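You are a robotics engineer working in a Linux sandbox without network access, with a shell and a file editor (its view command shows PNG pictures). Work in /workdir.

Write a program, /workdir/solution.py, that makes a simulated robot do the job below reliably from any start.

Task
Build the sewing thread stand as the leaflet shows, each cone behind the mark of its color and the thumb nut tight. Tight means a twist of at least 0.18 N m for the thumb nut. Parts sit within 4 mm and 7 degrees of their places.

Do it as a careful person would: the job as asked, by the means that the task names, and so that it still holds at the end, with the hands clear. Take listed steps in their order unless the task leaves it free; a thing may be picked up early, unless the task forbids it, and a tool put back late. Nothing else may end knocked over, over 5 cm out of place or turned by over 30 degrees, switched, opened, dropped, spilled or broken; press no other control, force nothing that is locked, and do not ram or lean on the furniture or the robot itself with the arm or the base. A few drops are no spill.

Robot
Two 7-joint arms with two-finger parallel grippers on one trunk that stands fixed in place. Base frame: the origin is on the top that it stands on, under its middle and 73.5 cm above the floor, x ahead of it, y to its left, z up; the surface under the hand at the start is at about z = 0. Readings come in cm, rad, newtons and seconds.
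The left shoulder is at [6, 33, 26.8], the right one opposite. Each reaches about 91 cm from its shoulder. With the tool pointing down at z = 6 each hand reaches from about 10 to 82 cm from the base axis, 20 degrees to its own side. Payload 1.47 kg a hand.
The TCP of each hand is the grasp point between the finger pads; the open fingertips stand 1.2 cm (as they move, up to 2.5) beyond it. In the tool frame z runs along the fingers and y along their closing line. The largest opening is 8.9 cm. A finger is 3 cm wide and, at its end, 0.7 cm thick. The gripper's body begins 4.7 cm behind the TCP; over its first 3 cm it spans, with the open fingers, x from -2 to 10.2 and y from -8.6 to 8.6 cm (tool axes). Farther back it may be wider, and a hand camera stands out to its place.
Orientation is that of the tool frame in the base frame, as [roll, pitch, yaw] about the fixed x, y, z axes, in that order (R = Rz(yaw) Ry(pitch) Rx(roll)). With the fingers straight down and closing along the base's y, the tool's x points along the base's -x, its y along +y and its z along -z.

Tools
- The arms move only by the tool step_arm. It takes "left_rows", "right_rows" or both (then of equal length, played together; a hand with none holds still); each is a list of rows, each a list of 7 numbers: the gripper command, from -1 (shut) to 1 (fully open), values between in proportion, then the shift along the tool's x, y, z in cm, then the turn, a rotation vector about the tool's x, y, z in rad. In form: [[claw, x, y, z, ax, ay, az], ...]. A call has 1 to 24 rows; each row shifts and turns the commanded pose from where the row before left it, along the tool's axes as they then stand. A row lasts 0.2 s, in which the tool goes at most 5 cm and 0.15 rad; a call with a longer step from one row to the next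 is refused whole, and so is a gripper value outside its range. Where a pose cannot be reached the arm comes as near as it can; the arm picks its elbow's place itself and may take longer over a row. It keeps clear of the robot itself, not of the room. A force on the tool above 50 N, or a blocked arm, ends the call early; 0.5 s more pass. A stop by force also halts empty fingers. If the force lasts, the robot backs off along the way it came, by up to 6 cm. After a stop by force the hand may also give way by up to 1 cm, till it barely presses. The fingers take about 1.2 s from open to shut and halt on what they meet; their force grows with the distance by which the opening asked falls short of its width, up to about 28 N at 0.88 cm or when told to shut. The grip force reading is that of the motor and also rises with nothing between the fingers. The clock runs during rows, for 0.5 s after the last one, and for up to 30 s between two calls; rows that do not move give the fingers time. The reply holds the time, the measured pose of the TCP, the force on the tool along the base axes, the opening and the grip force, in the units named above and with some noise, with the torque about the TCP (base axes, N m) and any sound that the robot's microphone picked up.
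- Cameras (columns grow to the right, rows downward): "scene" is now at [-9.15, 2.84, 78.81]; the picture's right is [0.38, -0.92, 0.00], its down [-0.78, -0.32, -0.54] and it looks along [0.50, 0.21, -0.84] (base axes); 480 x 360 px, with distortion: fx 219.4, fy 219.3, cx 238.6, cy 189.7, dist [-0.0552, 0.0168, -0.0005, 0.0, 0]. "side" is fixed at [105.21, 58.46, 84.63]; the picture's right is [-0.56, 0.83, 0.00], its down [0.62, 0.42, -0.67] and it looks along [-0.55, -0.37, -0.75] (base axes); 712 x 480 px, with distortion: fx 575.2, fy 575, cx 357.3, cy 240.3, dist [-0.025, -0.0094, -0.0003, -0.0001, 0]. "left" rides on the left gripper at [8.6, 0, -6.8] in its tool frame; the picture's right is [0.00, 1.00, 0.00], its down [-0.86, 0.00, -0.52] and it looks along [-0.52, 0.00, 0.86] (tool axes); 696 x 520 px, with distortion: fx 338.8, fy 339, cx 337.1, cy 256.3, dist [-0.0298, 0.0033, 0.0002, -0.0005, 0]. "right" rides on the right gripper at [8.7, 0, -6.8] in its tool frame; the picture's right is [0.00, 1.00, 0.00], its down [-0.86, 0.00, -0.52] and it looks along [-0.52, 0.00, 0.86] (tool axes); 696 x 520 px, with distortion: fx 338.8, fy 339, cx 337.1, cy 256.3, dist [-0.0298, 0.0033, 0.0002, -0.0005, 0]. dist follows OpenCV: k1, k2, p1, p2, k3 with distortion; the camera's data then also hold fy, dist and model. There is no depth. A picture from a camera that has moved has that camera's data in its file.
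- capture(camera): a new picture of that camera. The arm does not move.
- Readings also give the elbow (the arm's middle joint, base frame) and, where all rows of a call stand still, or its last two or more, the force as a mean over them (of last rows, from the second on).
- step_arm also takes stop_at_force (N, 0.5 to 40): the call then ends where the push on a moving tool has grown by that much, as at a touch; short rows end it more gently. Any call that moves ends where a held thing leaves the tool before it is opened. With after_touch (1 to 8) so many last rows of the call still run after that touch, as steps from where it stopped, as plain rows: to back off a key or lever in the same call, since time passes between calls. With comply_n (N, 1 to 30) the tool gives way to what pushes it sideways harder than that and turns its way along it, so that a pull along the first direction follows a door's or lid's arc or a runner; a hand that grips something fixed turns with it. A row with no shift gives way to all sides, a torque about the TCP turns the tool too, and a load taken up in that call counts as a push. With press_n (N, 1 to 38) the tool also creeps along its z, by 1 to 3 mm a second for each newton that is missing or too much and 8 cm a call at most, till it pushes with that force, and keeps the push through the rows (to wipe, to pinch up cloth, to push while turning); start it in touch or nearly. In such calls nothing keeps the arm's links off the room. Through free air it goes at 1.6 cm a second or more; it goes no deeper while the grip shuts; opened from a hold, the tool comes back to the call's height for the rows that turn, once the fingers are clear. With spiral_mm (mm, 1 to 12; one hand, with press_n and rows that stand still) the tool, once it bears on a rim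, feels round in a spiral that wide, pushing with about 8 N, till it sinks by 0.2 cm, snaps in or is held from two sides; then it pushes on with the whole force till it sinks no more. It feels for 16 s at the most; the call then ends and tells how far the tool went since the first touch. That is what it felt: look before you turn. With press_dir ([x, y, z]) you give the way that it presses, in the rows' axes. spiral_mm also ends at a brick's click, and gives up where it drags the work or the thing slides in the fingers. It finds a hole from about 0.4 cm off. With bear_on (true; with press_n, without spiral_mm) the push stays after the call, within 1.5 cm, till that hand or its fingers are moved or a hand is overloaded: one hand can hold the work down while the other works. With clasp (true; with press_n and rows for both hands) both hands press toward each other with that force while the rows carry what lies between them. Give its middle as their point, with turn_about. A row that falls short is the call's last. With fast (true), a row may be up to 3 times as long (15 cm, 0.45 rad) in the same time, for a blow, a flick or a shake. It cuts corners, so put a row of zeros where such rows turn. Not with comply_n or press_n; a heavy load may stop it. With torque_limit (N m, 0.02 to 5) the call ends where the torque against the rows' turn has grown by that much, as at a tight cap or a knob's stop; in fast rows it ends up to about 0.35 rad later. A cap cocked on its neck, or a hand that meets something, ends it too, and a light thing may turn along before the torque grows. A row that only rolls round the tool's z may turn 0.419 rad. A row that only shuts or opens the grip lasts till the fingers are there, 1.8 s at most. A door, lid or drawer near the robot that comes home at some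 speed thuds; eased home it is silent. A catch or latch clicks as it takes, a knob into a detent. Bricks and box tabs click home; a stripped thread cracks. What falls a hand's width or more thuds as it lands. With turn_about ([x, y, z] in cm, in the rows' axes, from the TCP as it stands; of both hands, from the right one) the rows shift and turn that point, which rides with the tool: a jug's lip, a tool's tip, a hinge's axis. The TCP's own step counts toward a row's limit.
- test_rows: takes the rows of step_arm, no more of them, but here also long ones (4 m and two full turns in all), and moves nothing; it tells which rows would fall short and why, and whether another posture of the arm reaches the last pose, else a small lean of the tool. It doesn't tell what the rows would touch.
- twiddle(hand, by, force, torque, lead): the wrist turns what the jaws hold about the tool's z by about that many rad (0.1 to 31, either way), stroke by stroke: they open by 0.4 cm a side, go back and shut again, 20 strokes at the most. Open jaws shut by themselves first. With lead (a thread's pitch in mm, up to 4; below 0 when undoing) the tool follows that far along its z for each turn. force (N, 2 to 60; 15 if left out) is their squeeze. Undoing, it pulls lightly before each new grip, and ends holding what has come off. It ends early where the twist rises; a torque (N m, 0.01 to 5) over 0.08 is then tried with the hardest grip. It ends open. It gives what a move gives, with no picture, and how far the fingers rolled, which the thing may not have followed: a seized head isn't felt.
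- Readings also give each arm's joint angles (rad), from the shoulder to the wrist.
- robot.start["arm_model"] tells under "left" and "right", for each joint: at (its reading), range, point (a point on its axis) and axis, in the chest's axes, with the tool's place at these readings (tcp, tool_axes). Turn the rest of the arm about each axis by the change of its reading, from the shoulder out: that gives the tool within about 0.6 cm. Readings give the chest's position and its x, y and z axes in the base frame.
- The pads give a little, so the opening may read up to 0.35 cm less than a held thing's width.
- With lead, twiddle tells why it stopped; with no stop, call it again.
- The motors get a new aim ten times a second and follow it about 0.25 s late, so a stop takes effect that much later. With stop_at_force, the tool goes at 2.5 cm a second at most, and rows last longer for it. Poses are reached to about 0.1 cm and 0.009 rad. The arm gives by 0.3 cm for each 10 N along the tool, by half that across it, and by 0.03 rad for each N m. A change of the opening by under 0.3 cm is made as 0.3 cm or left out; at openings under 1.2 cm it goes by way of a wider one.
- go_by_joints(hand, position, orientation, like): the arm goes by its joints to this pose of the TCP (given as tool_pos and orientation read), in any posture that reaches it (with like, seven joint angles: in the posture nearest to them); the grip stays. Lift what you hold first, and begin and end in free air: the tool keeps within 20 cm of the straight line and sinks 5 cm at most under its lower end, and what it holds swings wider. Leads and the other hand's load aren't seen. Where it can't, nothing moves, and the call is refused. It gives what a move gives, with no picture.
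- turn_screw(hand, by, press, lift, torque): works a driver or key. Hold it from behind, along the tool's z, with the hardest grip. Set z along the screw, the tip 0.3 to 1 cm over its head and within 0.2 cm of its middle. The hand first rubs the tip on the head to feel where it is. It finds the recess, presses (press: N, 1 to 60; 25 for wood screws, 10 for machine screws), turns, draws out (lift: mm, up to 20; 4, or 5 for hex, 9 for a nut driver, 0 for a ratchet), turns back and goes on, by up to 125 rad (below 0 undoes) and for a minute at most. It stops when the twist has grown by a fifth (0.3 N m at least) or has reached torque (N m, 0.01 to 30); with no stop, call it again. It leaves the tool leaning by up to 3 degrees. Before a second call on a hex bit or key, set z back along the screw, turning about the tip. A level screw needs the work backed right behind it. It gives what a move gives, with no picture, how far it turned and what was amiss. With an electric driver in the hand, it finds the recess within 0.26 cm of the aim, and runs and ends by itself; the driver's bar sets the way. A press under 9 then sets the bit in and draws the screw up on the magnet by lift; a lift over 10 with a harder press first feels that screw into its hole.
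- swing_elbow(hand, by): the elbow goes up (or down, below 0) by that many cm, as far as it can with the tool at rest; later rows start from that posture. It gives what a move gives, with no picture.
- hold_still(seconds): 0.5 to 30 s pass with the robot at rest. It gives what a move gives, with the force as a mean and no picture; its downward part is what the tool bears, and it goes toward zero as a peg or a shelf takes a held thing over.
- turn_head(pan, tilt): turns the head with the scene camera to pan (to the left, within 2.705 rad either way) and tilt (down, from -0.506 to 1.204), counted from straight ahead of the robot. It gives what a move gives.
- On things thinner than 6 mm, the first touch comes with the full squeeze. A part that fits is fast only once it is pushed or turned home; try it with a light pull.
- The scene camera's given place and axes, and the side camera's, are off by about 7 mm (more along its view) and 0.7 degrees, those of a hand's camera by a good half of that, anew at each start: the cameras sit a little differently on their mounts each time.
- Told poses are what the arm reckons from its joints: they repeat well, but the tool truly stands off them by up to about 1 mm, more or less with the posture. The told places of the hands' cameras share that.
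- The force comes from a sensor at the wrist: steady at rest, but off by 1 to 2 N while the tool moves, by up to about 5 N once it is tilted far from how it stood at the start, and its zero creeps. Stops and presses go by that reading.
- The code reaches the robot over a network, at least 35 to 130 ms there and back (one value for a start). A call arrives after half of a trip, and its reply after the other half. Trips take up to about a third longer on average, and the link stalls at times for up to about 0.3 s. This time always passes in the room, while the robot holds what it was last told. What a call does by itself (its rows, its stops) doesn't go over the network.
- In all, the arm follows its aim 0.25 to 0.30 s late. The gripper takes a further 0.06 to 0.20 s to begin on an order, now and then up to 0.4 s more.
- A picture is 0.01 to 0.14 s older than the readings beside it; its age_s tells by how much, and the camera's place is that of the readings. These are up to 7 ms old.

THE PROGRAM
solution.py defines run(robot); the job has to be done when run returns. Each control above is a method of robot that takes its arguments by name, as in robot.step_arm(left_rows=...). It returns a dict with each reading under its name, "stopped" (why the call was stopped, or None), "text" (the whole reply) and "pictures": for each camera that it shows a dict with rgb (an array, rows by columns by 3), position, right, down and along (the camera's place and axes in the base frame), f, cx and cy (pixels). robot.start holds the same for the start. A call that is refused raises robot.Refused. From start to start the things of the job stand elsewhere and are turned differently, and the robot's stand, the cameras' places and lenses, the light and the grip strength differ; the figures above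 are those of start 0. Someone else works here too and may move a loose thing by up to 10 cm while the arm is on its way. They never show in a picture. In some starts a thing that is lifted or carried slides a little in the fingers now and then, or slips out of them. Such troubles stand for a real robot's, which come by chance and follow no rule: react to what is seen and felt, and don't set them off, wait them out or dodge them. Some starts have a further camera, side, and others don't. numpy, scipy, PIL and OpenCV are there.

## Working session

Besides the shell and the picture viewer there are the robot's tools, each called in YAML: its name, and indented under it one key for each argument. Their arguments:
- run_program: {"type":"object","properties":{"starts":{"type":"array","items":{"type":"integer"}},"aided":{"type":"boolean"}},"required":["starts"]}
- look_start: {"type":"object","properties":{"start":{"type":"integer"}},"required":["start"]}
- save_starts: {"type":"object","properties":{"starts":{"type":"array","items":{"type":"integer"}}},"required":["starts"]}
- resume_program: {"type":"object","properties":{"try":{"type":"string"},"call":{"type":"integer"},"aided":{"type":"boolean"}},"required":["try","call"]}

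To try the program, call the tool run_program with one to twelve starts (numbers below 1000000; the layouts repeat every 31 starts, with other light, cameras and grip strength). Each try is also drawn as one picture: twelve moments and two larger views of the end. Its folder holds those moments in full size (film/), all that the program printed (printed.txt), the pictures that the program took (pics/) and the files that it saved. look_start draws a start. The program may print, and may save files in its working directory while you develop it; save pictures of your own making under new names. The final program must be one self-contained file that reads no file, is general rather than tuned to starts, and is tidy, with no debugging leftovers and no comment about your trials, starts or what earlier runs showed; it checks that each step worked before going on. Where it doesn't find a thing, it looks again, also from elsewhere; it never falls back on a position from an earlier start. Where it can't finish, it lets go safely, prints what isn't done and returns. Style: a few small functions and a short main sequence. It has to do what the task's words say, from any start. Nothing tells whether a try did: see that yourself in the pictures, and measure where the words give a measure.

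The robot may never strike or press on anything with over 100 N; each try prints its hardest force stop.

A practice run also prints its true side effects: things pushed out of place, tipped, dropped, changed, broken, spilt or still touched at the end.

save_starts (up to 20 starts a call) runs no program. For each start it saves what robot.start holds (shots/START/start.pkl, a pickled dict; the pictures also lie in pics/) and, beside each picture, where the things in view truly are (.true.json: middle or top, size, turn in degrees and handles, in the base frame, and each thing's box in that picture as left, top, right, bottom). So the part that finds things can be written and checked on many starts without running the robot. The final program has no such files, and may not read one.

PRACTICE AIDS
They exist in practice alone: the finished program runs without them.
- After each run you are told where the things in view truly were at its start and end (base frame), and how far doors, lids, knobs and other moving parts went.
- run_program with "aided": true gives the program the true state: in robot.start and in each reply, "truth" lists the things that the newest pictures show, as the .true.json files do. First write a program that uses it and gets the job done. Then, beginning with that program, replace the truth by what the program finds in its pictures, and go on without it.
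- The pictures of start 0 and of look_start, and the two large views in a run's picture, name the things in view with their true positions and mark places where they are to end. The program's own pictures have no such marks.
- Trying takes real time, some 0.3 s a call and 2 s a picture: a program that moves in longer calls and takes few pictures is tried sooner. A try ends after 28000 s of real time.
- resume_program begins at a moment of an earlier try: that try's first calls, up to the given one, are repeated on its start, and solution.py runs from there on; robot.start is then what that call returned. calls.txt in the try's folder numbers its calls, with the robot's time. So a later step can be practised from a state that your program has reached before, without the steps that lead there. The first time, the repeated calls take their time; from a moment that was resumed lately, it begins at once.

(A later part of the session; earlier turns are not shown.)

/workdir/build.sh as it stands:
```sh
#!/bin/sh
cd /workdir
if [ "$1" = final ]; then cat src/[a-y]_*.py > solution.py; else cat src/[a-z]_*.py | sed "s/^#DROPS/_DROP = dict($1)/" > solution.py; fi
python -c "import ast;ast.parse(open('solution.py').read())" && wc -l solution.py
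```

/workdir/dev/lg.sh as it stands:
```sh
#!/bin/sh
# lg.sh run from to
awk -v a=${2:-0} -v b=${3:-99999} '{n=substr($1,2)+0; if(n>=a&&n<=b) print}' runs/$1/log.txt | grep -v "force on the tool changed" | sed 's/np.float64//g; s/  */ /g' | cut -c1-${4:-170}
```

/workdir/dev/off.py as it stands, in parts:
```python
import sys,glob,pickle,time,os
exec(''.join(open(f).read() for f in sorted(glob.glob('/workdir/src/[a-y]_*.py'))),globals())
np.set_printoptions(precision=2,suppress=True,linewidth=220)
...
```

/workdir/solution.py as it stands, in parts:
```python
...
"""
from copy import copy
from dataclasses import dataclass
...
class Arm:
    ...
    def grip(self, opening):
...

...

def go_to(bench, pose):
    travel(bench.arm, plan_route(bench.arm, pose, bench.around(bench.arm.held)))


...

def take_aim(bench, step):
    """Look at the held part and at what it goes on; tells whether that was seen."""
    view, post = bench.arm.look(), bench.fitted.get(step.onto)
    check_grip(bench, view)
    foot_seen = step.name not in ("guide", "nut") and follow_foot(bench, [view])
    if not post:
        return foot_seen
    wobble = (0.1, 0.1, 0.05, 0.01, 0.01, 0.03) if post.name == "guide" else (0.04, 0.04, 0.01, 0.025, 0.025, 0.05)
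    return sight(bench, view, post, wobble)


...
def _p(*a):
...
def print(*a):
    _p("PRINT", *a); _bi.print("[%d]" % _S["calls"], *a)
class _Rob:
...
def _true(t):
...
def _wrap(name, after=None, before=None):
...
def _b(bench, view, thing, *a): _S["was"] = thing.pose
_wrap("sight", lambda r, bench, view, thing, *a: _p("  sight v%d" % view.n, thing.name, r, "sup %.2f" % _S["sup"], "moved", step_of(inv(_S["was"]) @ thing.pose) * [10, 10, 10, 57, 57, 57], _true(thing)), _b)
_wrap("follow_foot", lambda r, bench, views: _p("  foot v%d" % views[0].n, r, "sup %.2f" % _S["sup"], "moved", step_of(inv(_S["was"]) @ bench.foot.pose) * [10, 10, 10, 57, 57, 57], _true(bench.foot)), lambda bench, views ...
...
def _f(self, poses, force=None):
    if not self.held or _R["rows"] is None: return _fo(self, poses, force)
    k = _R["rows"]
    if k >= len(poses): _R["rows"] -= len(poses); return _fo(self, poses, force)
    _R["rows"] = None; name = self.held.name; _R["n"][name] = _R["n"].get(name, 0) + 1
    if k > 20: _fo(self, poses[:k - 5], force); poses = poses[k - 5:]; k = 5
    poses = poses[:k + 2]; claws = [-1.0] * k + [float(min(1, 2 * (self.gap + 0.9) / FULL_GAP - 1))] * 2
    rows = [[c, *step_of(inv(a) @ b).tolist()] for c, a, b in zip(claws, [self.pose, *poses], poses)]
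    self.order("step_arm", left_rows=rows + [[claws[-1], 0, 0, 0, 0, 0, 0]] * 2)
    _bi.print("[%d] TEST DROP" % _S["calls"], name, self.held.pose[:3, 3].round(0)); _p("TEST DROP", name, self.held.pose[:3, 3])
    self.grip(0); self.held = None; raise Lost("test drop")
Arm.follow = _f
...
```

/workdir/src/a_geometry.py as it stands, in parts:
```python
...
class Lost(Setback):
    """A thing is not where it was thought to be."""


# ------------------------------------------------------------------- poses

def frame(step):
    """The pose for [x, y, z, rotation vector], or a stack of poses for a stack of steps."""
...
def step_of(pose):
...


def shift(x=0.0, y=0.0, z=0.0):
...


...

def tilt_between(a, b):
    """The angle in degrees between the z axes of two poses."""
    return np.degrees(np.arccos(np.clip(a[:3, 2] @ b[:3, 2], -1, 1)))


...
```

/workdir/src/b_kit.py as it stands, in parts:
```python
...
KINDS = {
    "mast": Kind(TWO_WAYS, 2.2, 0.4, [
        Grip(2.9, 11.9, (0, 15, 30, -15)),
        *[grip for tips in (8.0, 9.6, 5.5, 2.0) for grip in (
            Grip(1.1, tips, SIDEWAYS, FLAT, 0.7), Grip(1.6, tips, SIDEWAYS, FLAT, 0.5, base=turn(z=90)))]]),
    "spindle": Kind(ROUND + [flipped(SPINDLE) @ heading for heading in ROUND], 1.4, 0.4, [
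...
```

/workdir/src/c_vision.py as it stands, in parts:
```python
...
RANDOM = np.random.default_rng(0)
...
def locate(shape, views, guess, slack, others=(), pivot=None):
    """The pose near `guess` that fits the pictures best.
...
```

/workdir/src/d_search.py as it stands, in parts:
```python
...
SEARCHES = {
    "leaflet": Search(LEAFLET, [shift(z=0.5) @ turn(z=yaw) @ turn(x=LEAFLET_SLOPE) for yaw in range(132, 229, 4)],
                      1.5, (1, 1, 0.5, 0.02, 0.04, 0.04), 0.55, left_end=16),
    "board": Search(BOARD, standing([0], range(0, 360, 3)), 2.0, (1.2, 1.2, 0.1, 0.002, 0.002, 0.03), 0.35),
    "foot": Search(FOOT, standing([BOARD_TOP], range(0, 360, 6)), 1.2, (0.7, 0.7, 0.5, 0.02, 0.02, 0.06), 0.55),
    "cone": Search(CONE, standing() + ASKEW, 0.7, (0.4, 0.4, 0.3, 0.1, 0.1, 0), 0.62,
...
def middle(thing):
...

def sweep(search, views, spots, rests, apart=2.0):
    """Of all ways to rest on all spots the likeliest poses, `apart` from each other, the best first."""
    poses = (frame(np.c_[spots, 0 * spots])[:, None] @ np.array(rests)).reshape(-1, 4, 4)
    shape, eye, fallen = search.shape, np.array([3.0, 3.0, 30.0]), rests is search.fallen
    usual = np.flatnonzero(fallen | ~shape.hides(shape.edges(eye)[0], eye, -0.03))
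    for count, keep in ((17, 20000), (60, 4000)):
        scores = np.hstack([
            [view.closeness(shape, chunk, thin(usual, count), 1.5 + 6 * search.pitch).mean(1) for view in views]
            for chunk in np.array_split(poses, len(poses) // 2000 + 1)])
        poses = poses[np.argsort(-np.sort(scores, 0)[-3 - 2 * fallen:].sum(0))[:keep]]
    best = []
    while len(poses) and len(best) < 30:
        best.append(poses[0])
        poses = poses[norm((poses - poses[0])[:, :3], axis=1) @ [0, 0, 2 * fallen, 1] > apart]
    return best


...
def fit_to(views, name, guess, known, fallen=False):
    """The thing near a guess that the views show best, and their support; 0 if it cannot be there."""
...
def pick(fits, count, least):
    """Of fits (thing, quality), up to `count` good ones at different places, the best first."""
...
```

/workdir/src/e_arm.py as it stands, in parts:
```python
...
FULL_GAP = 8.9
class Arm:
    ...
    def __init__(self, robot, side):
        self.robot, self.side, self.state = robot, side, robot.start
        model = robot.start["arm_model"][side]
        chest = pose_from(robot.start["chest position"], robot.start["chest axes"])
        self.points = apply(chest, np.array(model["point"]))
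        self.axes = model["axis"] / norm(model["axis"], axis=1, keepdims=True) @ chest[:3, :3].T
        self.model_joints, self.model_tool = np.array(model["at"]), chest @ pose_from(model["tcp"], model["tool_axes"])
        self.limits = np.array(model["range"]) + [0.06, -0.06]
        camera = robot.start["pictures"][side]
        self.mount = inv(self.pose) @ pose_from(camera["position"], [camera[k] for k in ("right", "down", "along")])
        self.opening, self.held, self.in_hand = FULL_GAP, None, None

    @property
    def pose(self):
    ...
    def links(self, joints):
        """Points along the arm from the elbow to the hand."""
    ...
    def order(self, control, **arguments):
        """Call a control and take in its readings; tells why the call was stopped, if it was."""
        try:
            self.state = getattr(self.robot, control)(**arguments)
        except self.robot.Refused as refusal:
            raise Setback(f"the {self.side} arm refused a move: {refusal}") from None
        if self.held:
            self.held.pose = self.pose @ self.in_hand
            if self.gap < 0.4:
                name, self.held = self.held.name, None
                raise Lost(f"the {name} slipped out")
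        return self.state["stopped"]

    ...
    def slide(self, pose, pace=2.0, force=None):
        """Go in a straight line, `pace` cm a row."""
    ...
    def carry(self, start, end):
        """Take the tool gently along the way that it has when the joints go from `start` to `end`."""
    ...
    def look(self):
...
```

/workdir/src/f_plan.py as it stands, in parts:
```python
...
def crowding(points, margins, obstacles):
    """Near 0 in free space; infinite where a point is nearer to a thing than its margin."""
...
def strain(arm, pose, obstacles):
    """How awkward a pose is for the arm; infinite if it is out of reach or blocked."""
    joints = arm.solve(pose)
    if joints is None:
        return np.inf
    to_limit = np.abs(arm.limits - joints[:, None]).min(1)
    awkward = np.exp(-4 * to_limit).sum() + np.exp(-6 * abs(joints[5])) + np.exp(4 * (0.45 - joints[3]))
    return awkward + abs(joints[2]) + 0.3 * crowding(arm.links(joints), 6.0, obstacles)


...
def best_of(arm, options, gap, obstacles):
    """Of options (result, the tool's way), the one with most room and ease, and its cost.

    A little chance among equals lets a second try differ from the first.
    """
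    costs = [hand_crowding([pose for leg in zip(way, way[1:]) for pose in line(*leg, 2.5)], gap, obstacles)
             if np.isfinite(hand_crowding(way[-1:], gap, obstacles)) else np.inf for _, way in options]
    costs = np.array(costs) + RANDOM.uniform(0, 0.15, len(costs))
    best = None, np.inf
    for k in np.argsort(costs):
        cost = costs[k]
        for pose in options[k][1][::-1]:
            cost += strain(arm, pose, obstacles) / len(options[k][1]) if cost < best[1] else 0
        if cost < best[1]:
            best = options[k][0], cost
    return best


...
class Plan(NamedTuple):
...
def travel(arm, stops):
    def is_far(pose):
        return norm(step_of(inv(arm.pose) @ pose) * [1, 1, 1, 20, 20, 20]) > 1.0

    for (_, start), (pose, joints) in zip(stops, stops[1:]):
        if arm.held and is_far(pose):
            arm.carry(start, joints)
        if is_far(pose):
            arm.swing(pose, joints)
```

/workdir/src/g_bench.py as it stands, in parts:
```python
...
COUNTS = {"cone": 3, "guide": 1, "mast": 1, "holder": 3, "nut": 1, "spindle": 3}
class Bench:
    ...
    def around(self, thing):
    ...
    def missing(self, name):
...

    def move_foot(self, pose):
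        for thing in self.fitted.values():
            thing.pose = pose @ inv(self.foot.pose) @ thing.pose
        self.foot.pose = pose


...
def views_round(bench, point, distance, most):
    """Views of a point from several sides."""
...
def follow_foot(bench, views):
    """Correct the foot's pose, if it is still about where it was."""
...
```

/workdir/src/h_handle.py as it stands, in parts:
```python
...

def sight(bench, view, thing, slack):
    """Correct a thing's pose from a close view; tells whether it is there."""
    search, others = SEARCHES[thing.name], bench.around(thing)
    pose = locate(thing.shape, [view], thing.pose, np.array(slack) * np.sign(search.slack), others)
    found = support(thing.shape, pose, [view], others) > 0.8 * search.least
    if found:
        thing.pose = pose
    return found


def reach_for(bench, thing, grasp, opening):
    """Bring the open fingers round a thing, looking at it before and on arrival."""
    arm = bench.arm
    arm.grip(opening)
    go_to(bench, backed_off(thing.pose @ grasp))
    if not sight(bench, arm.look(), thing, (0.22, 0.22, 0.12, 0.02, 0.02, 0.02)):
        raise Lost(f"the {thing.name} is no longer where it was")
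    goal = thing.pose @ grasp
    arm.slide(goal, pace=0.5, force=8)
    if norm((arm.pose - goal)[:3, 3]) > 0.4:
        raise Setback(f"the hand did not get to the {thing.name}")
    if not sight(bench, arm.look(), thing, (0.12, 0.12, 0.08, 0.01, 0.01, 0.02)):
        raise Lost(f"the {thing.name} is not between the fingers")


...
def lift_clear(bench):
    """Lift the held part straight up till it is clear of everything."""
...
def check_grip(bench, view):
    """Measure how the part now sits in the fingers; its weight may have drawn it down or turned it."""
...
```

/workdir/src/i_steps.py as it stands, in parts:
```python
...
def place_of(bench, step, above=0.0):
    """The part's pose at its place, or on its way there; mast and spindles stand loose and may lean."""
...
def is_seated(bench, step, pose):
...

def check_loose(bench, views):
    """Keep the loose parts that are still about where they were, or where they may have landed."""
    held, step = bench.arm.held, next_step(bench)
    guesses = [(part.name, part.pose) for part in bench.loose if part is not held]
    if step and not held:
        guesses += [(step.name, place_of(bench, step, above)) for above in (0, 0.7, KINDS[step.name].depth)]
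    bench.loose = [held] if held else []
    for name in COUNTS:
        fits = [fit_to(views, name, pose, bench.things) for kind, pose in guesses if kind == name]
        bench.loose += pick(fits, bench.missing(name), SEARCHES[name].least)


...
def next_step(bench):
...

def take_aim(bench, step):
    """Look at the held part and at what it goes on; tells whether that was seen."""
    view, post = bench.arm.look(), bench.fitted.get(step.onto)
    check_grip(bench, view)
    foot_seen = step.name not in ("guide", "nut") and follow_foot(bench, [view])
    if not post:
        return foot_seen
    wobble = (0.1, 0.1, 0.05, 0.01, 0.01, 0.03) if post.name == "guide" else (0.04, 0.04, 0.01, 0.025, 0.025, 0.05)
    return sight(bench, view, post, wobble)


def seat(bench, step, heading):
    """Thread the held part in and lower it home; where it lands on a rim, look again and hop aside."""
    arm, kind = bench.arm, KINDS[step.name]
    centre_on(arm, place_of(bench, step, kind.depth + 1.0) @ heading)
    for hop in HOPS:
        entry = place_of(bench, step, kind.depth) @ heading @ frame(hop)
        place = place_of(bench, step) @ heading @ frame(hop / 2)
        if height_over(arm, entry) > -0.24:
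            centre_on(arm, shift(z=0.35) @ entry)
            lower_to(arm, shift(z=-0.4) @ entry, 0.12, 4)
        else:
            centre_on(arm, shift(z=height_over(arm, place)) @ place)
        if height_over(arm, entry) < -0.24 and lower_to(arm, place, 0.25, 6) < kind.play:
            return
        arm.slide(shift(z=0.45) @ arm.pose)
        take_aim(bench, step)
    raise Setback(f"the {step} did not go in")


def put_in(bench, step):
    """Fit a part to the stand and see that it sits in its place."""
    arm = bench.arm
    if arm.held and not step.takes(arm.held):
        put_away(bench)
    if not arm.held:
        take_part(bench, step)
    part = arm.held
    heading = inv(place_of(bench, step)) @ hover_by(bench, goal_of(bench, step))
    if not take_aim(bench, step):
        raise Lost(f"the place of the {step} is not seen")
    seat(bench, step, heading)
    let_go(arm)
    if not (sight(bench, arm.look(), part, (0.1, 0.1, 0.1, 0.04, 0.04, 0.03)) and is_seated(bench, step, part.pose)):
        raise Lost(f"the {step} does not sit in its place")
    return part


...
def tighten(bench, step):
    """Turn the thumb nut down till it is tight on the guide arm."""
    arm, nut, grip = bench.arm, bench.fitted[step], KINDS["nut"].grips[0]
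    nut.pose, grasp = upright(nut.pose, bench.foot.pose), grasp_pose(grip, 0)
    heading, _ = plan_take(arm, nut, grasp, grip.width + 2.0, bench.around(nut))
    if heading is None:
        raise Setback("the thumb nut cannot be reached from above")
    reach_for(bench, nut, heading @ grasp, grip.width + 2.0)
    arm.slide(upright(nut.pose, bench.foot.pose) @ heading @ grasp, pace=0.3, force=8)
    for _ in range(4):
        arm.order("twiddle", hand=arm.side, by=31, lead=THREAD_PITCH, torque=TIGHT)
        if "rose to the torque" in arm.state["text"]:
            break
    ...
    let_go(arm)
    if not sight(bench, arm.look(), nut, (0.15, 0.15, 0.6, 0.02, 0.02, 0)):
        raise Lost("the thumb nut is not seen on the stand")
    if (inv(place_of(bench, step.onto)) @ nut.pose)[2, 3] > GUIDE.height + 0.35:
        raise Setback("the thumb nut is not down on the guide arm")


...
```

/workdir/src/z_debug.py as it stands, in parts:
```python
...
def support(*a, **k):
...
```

```bash
cd /workdir && dev/lg.sh 014_start15 320 390 240; echo ....; dev/lg.sh 014_start20 240 310 240
```

```text
[322 610s] sight v56 guide True sup 1.00 moved [-0.33 -0.42 0.05 0. 0.06 -0. ] err(mm) [-0.9 -1.6 -0.1] tilt 0.1/0
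[325 616s] sight v57 guide True sup 0.94 moved [ 0.45 0.51 0.1 -0.02 0.12 0. ] err(mm) [-0.4 -1.1 -0. ] tilt 0.3/0
[327 619s] taken gap 2.21
[329 621s] step_arm F [0.4, 1.3, -0.4] gap 0.0 stopped in row 7 (left hand): the held thing left the tool; the commanded pose is now the measured one
[329 623s] PRINT Setback: the guide slipped out.
[358 659s] find leaflet 1 [([52.5, 1.9, 0.6], 60, (0.97))]
[358 659s] find board 1 [([54.8, 15.3, -0.0], 0, (0.68))]
[358 659s] foot v58 True sup 0.86 moved [ 0.46 -0.04 0.33 0.03 -0.02 -0.07] err(mm) [ 0.2 -0.2 0.3] tilt 0.7/1
[358 659s] loose v58 n[23, 21, 2] missing ['guide']
[358 659s] fallen guide v58 [([71.5, 18.3, 1.3], 2, 0.99), ([71.5, 18.3, 1.3], 2, 0.99), ([68.2, 17.7, 2.1], 100, 0.59), ([76.5, 20.5, 1.3], 2, 0.53)]
[372 707s] fallen guide v67 [([71.5, 18.3, 1.2], 0, 1.0), ([71.5, 18.3, 1.2], 0, 1.0), ([71.5, 18.3, 1.2], 0, 1.0), ([71.5, 18.3, 1.2], 0, 1.0)]
[372 707s] HUNT guide v58 [([71.5, 18.3, 1.2], 'err(mm) [-0.7 -0.4 -0.5] tilt 0.2/0')]
[372 707s] slow hunt 26.474785381999993
[372 707s] TAKE left guide [71.53 18.26 0.85] grip 1 open 4.2 hand 0 tilt 0 lean 0 head 24
[378 718s] sight v70 guide True sup 1.00 moved [0.12 0.1 0.26 0. 0.04 0.09] err(mm) [-0.6 -0.2 -0.3] tilt 0.2/0
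[381 724s] sight v71 guide True sup 0.93 moved [ 0.46 -0.01 0.24 0.01 0.13 -0.07] err(mm) [-0.2 -0. -0. ] tilt 0.3/0
[383 727s] taken gap 2.21
[385 734s] PUT guide [48.81 19.62 15.73] tilt 1 hand 1
[387 735s] grip v72 sup 0.96 moved [-1. -0.05 -3.19 -0.01 4.11 0. ] err(mm) [ 0.2 -0.4 0.4] tilt 3.5/3
[387 735s] sight v72 mast True sup 0.85 moved [-0.2 0.05 0. 0.38 -0.31 0.38] err(mm) [-0.5 -1.2 1.2] tilt 0.5/1
[388 739s] centre [ 0.14 -0.18 -0.89] 1
[389 740s] centre [-0.34 -0.07 0.79] 1
[390 742s] lower -0.24 F [1.0, 1.1, -0.6] gap 2.21
....
[244 449s] sight v45 cone True sup 0.97 moved [ 0.26 0.15 -0.15 0.01 -0.16 -0. ] err(mm) [ 0.4 1.2 -0. ] tilt 0.1/0
[247 455s] sight v46 cone True sup 0.93 moved [ 0.13 -0.15 0.65 0.08 0.19 0. ] err(mm) [0.4 0.9 0.6] tilt 0.2/0
[249 458s] taken gap 3.72
[250 458s] step_arm F [-0.9, 0.6, -0.2] gap 0.0 stopped in row 6 (left hand): the held thing left the tool; the commanded pose is now the measured one
[250 461s] PRINT Setback: the cone slipped out.
[279 499s] find leaflet 1 [([47.5, -1.5, 0.6], 60, (0.96))]
[279 499s] find board 1 [([50.0, 16.1, -0.1], 0, (0.73))]
[279 499s] foot v47 True sup 0.90 moved [ 0.34 0.76 0.23 0.01 -0.02 0.01] err(mm) [ 0.3 2.1 -0.1] tilt 0.2/0
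[279 499s] loose v47 c[32, 9, 5] c[25, 9, 5] g[74, 24, 3] n[18, 22, 2] missing ['cone']
[279 499s] fallen cone v47 [([73.1, 9.6, 4.6], 1, 0.83), ([73.1, 9.6, 4.6], 0, 0.82), ([73.1, 9.6, 4.5], 0, 0.82), ([73.1, 9.8, 4.6], 4, 0.81)]
[291 546s] fallen cone v56 [([73.1, 9.5, 4.5], 0, 0.85), ([73.1, 9.5, 4.5], 0, 0.85), ([73.2, 9.5, 4.5], 0, 0.84), ([73.2, 9.5, 4.5], 0, 0.84)]
[291 546s] HUNT cone v47 [([73.1, 9.5, 4.5], 'err(mm) [ 0.4 1.1 -0.1] tilt 0.4/0')]
[291 546s] slow hunt 28.19487670299999
[291 546s] TAKE left cone yellow [73.12 9.5 0.87] grip 0 open 5.8 hand 20 tilt 0 lean 20 head 21
[297 560s] sight v59 cone True sup 0.99 moved [ 0.05 0.08 -0.06 0.13 -0.13 0. ] err(mm) [ 0.4 1.1 -0.1] tilt 0.3/0
[300 566s] sight v60 cone True sup 0.90 moved [ 0.06 -0.17 0.7 -0.12 -0.05 0. ] err(mm) [0.4 1. 0.6] tilt 0.2/0
[302 569s] taken gap 3.8
[306 581s] PUT cone [50.03 12.8 4.2 ] tilt 0 hand 20
[308 582s] grip v61 sup 0.92 moved [ 0.33 -0.02 0.07 0.02 -0.12 0. ] err(mm) [0.6 0.4 1.1] tilt 0.5/1
[308 582s] foot v61 True sup 0.91 moved [ 0.01 -0.58 0.02 0. 0.01 -0.02] err(mm) [ 0.3 1.5 -0.1] tilt 0.2/0
[308 582s] sight v61 spindle True sup 0.68 moved [-0.02 0.01 -0. -0.27 -0.41 -0. ] err(mm) [ 0.5 0.5 -0.5] tilt 0.2/0
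```

```bash
cd /workdir && python - <<'E'
def sub(f,a,b,n=1):
    s=open(f).read(); assert s.count(a)>=1,(f,a); 
    if n==1: assert s.count(a)==1,(f,a,s.count(a))
    open(f,'w').write(s.replace(a,b))
sub('src/a_geometry.py','''    """A thing is not where it was thought to be."""
''','''    """A thing is not where it was thought to be."""

    def __init__(self, message, thing=None):
        super().__init__(message)
        self.thing = thing
''')
sub('src/e_arm.py','''                name, self.held = self.held.name, None
                raise Lost(f"the {name} slipped out")''','''                thing, self.held = self.held, None
                raise Lost(f"the {thing.name} slipped out", thing)''')
sub('src/e_arm.py','''        self.opening, self.held, self.in_hand = FULL_GAP, None, None
''','''        self.opening, self.held, self.in_hand = FULL_GAP, None, None
        self.snags = []    # the tool's poses at setbacks
''')
sub('src/f_plan.py','''    return awkward + abs(joints[2]) + 0.3 * crowding(arm.links(joints), 6.0, obstacles)''',
'''    awkward += sum(4 * np.exp(-4 * apart(snag, pose, 8)) for snag in arm.snags)
    return awkward + abs(joints[2]) + 0.3 * crowding(arm.links(joints), 6.0, obstacles)''')
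sub('src/f_plan.py','''    awkward += sum(4 * np.exp(-4 * apart(snag, pose, 8)) for snag in arm.snags)''','''    awkward += sum(4 * np.exp(-0.5 * apart(snag, pose, 8)) for snag in arm.snags)''')
sub('src/f_plan.py','''    def is_far(pose):
        return norm(step_of(inv(arm.pose) @ pose) * [1, 1, 1, 20, 20, 20]) > 1.0

    for (_, start), (pose, joints) in zip(stops, stops[1:]):
        if arm.held and is_far(pose):
            arm.carry(start, joints)
        if is_far(pose):''','''    for (_, start), (pose, joints) in zip(stops, stops[1:]):
        if arm.held and apart(arm.pose, pose, 20) > 1.0:
            arm.carry(start, joints)
        if apart(arm.pose, pose, 20) > 1.0:''')
sub('src/f_plan.py','''    """Of options (result, the tool's way), the one with most room and ease, and its cost.

    A little chance among equals lets a second try differ from the first.
    """''','''    """Of options (result, the tool's way), the one with most room and ease, and its cost."""''')
sub('src/f_plan.py','''    costs = np.array(costs) + RANDOM.uniform(0, 0.15, len(costs))
''','')
sub('src/a_geometry.py','''def tilt_between(a, b):''','''def apart(a, b, lever):
    """How far two poses are apart; their turn counts at a lever of the given length."""
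    return norm(step_of(inv(a) @ b) * [1, 1, 1, lever, lever, lever])


def tilt_between(a, b):''')
sub('src/d_search.py','apart=2.0','spacing=2.0'); sub('src/d_search.py','`apart` from each other','`spacing` apart'); sub('src/d_search.py','> apart]','> spacing]')
# sight takes views
sub('src/h_handle.py','''def sight(bench, view, thing, slack):
    """Correct a thing's pose from a close view; tells whether it is there."""
    search, others = SEARCHES[thing.name], bench.around(thing)
    pose = locate(thing.shape, [view], thing.pose, np.array(slack) * np.sign(search.slack), others)
    found = support(thing.shape, pose, [view], others) > 0.8 * search.least
    if found:
        thing.pose = pose
    return found
''','''def sight(bench, views, thing, slack):
    """See from close views that a thing is still there, and correct its pose."""
    search, others = SEARCHES[thing.name], bench.around(thing)
    pose = locate(thing.shape, views, thing.pose, np.array(slack) * np.sign(search.slack), others)
    if support(thing.shape, pose, views, others) < 0.8 * search.least:
        raise Lost(f"the {thing.name} is not where it was", thing)
    thing.pose = pose
''')
sub('src/h_handle.py','''    if not sight(bench, arm.look(), thing, (0.22, 0.22, 0.12, 0.02, 0.02, 0.02)):
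        raise Lost(f"the {thing.name} is no longer where it was")
''','''    sight(bench, [arm.look()], thing, (0.22, 0.22, 0.12, 0.02, 0.02, 0.02))
''')
sub('src/h_handle.py','''    if not sight(bench, arm.look(), thing, (0.12, 0.12, 0.08, 0.01, 0.01, 0.02)):
        raise Lost(f"the {thing.name} is not between the fingers")
''','''    sight(bench, [arm.look()], thing, (0.12, 0.12, 0.08, 0.01, 0.01, 0.02))
''')
sub('src/g_bench.py','''    def move_foot(self, pose):''','''    def forget(self, thing):
        self.loose = [part for part in self.loose if part is not thing]
        self.fitted = {step: part for step, part in self.fitted.items() if part is not thing}

    def move_foot(self, pose):''')
f='src/i_steps.py'
sub(f,'''    """Keep the loose parts that are still about where they were, or where they may have landed."""
    held, step = bench.arm.held, next_step(bench)
    guesses = [(part.name, part.pose) for part in bench.loose if part is not held]
    if step and not held:
        guesses += [(step.name, place_of(bench, step, above)) for above in (0, 0.7, KINDS[step.name].depth)]
    bench.loose = [held] if held else []
    for name in COUNTS:
        fits = [fit_to(views, name, pose, bench.things) for kind, pose in guesses if kind == name]
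        bench.loose += pick(fits, bench.missing(name), SEARCHES[name].least)
''','''    """Keep the loose parts that are still about where they were."""
    for part in [part for part in bench.loose if part is not bench.arm.held]:
        seen, quality = fit_to(views, part.name, part.pose, bench.around(part))
        part.pose = seen.pose
        if quality < SEARCHES[part.name].least:
            bench.forget(part)


def check_place(bench, step, views):
    """A part that lies on or in the place of a step, confirmed from close by; as a list."""
    def found_in(some_views):
        guesses = [place_of(bench, step, above) for above in (0, 0.7, KINDS[step.name].depth)]
        fits = [fit_to(some_views, step.name, guess, bench.things) for guess in guesses]
        return pick(fits, 1, SEARCHES[step.name].least)

    hints = found_in(views)
    return hints and found_in(views_round(bench, middle(hints[0]), 25, 3))
''')
sub(f,'''        check_loose(bench, views)
''','''        check_loose(bench, views)
        for step in bench.steps:
            if step not in bench.fitted and step.onto in (None, *bench.fitted) and bench.missing(step.name):
                bench.loose += check_place(bench, step, views)
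''')
sub(f,'''    """Look at the held part and at what it goes on; tells whether that was seen."""
    view, post = bench.arm.look(), bench.fitted.get(step.onto)
    check_grip(bench, view)
    foot_seen = step.name not in ("guide", "nut") and follow_foot(bench, [view])
    if not post:
        return foot_seen
    wobble = (0.1, 0.1, 0.05, 0.01, 0.01, 0.03) if post.name == "guide" else (0.04, 0.04, 0.01, 0.025, 0.025, 0.05)
    return sight(bench, view, post, wobble)
''','''    """Look at the held part and at what it goes on."""
    view, post = bench.arm.look(), bench.fitted.get(step.onto)
    check_grip(bench, view)
    foot_seen = step.name not in ("guide", "nut") and follow_foot(bench, [view])
    if post:
        wobble = (0.1, 0.1, 0.05, 0.01, 0.01, 0.03) if post.name == "guide" else (0.04, 0.04, 0.01, 0.025, 0.025, 0.05)
        sight(bench, [view], post, wobble)
    elif not foot_seen:
        raise Lost("the foot is not where it was")
''')
sub(f,'''        arm.slide(shift(z=0.45) @ arm.pose)
        take_aim(bench, step)
''','''        arm.slide(shift(z=0.45) @ arm.pose)
        with suppress(Lost):
            take_aim(bench, step)
''')
sub(f,'''    if not take_aim(bench, step):
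        raise Lost(f"the place of the {step} is not seen")
''','''    take_aim(bench, step)
''')
sub(f,'''    if not (sight(bench, arm.look(), part, (0.1, 0.1, 0.1, 0.04, 0.04, 0.03)) and is_seated(bench, step, part.pose)):
        raise Lost(f"the {step} does not sit in its place")''','''    sight(bench, [arm.look()], part, (0.1, 0.1, 0.1, 0.04, 0.04, 0.03))
    if not is_seated(bench, step, part.pose):
        raise Lost(f"the {step} does not sit in its place", part)''')
sub(f,'''    if not sight(bench, arm.look(), nut, (0.15, 0.15, 0.6, 0.02, 0.02, 0)):
        raise Lost("the thumb nut is not seen on the stand")
''','''    sight(bench, views_round(bench, middle(nut), 22, 2), nut, (0.1, 0.1, 0.6, 0.02, 0.02, 0))
''')
sub(f,'''    arm = bench.arm
    if arm.held:
        lift_clear(bench)
''','''    arm = bench.arm
    arm.snags.append(arm.pose)
    if isinstance(setback, Lost):
        bench.forget(setback.thing)
    if arm.held:
        lift_clear(bench)
''')
E
grep -n "suppress" src/*.py; sed -n '/^def seat/,/^def put_in/p' src/i_steps.py
```

```text
src/i_steps.py:176:        with suppress(Lost):
src/z_debug.py:5:np.set_printoptions(precision=2, suppress=True, linewidth=200)
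def seat(bench, step, heading):
    """Thread the held part in and lower it home; where it lands on a rim, look again and hop aside."""
    arm, kind = bench.arm, KINDS[step.name]
    centre_on(arm, place_of(bench, step, kind.depth + 1.0) @ heading)
    for hop in HOPS:
        entry = place_of(bench, step, kind.depth) @ heading @ frame(hop)
        place = place_of(bench, step) @ heading @ frame(hop / 2)
        if height_over(arm, entry) > -0.24:
            centre_on(arm, shift(z=0.35) @ entry)
            lower_to(arm, shift(z=-0.4) @ entry, 0.12, 4)
        else:
            centre_on(arm, shift(z=height_over(arm, place)) @ place)
        if height_over(arm, entry) < -0.24 and lower_to(arm, place, 0.25, 6) < kind.play:
            return
        arm.slide(shift(z=0.45) @ arm.pose)
        with suppress(Lost):
            take_aim(bench, step)
    raise Setback(f"the {step} did not go in")


def put_in(bench, step):
```

```bash
cd /workdir && cat > dev/sub.py <<'E'
def sub(f,a,b):
    f='/workdir/src/'+f+'.py' if '/' not in f else f
    s=open(f).read(); assert s.count(a)==1,(f,a,s.count(a))
    open(f,'w').write(s.replace(a,b))
E
python - <<'E'
exec(open('/workdir/dev/sub.py').read())
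sub('a_geometry','from copy import copy','from contextlib import suppress\nfrom copy import copy')
sub('i_steps','''def take_aim(bench, step):
    """Look at the held part and at what it goes on."""
    view, post = bench.arm.look(), bench.fitted.get(step.onto)
    check_grip(bench, view)
''','''def sight_place(bench, step, view):
    """Correct the pose of what the part of a step goes on."""
    post = bench.fitted.get(step.onto)
''')
sub('i_steps','''        with suppress(Lost):
            take_aim(bench, step)
''','''        view = arm.look()
        check_grip(bench, view)
        with suppress(Lost):    # from here the part may hide its place
            sight_place(bench, step, view)
''')
sub('i_steps','''    take_aim(bench, step)
''','''    view = arm.look()
    check_grip(bench, view)
    sight_place(bench, step, view)
''')
sub('i_steps','arm.snags.append(arm.pose)','arm.snags.append(arm.approach)')
sub('e_arm','''        self.snags = []    # the tool's poses at setbacks
''','''        self.approach, self.snags = self.pose, []    # where it last came in from, and where that went wrong
''')
sub('h_handle','''def go_to(bench, pose):
''','''def go_to(bench, pose):
    bench.arm.approach = pose
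''')
sub('f_plan','sum(4 * np.exp(-0.5','sum(8 * np.exp(-0.5')
sub('z_debug','''_wrap("sight", lambda r, bench, view, thing, *a: _p("  sight v%d" % view.n, thing.name, r, ''','''_wrap("check_place", lambda r, bench, step, views: _p("  place", step, [(middle(t).round(1).tolist(), _true(t)) for t in r]))
_wrap("sight", lambda r, bench, views, thing, *a: _p("  sight v%d" % views[0].n, thing.name, ''')
sub('z_debug','''_p("PRINT", *a);''','''_p("PRINT", *a, "(sup %.2f v%d)" % (_S.get("sup", 0), _S["n"]));''')
sub('z_debug','''self.grip(0); self.held = None; raise Lost("test drop")''','''th = self.held; self.grip(0); self.held = None; raise Lost("test drop", th)''')
E
./build.sh 'spindle=(0.4,2),holder=(0.4,2),cone=(0.4,2),guide=(0.6,1),nut=(0.6,1),mast=(0.5,1),seed=1'; python -m pyflakes solution.py 2>&1 | head
```

```text
1751 solution.py
python3.13: No module named pyflakes
```

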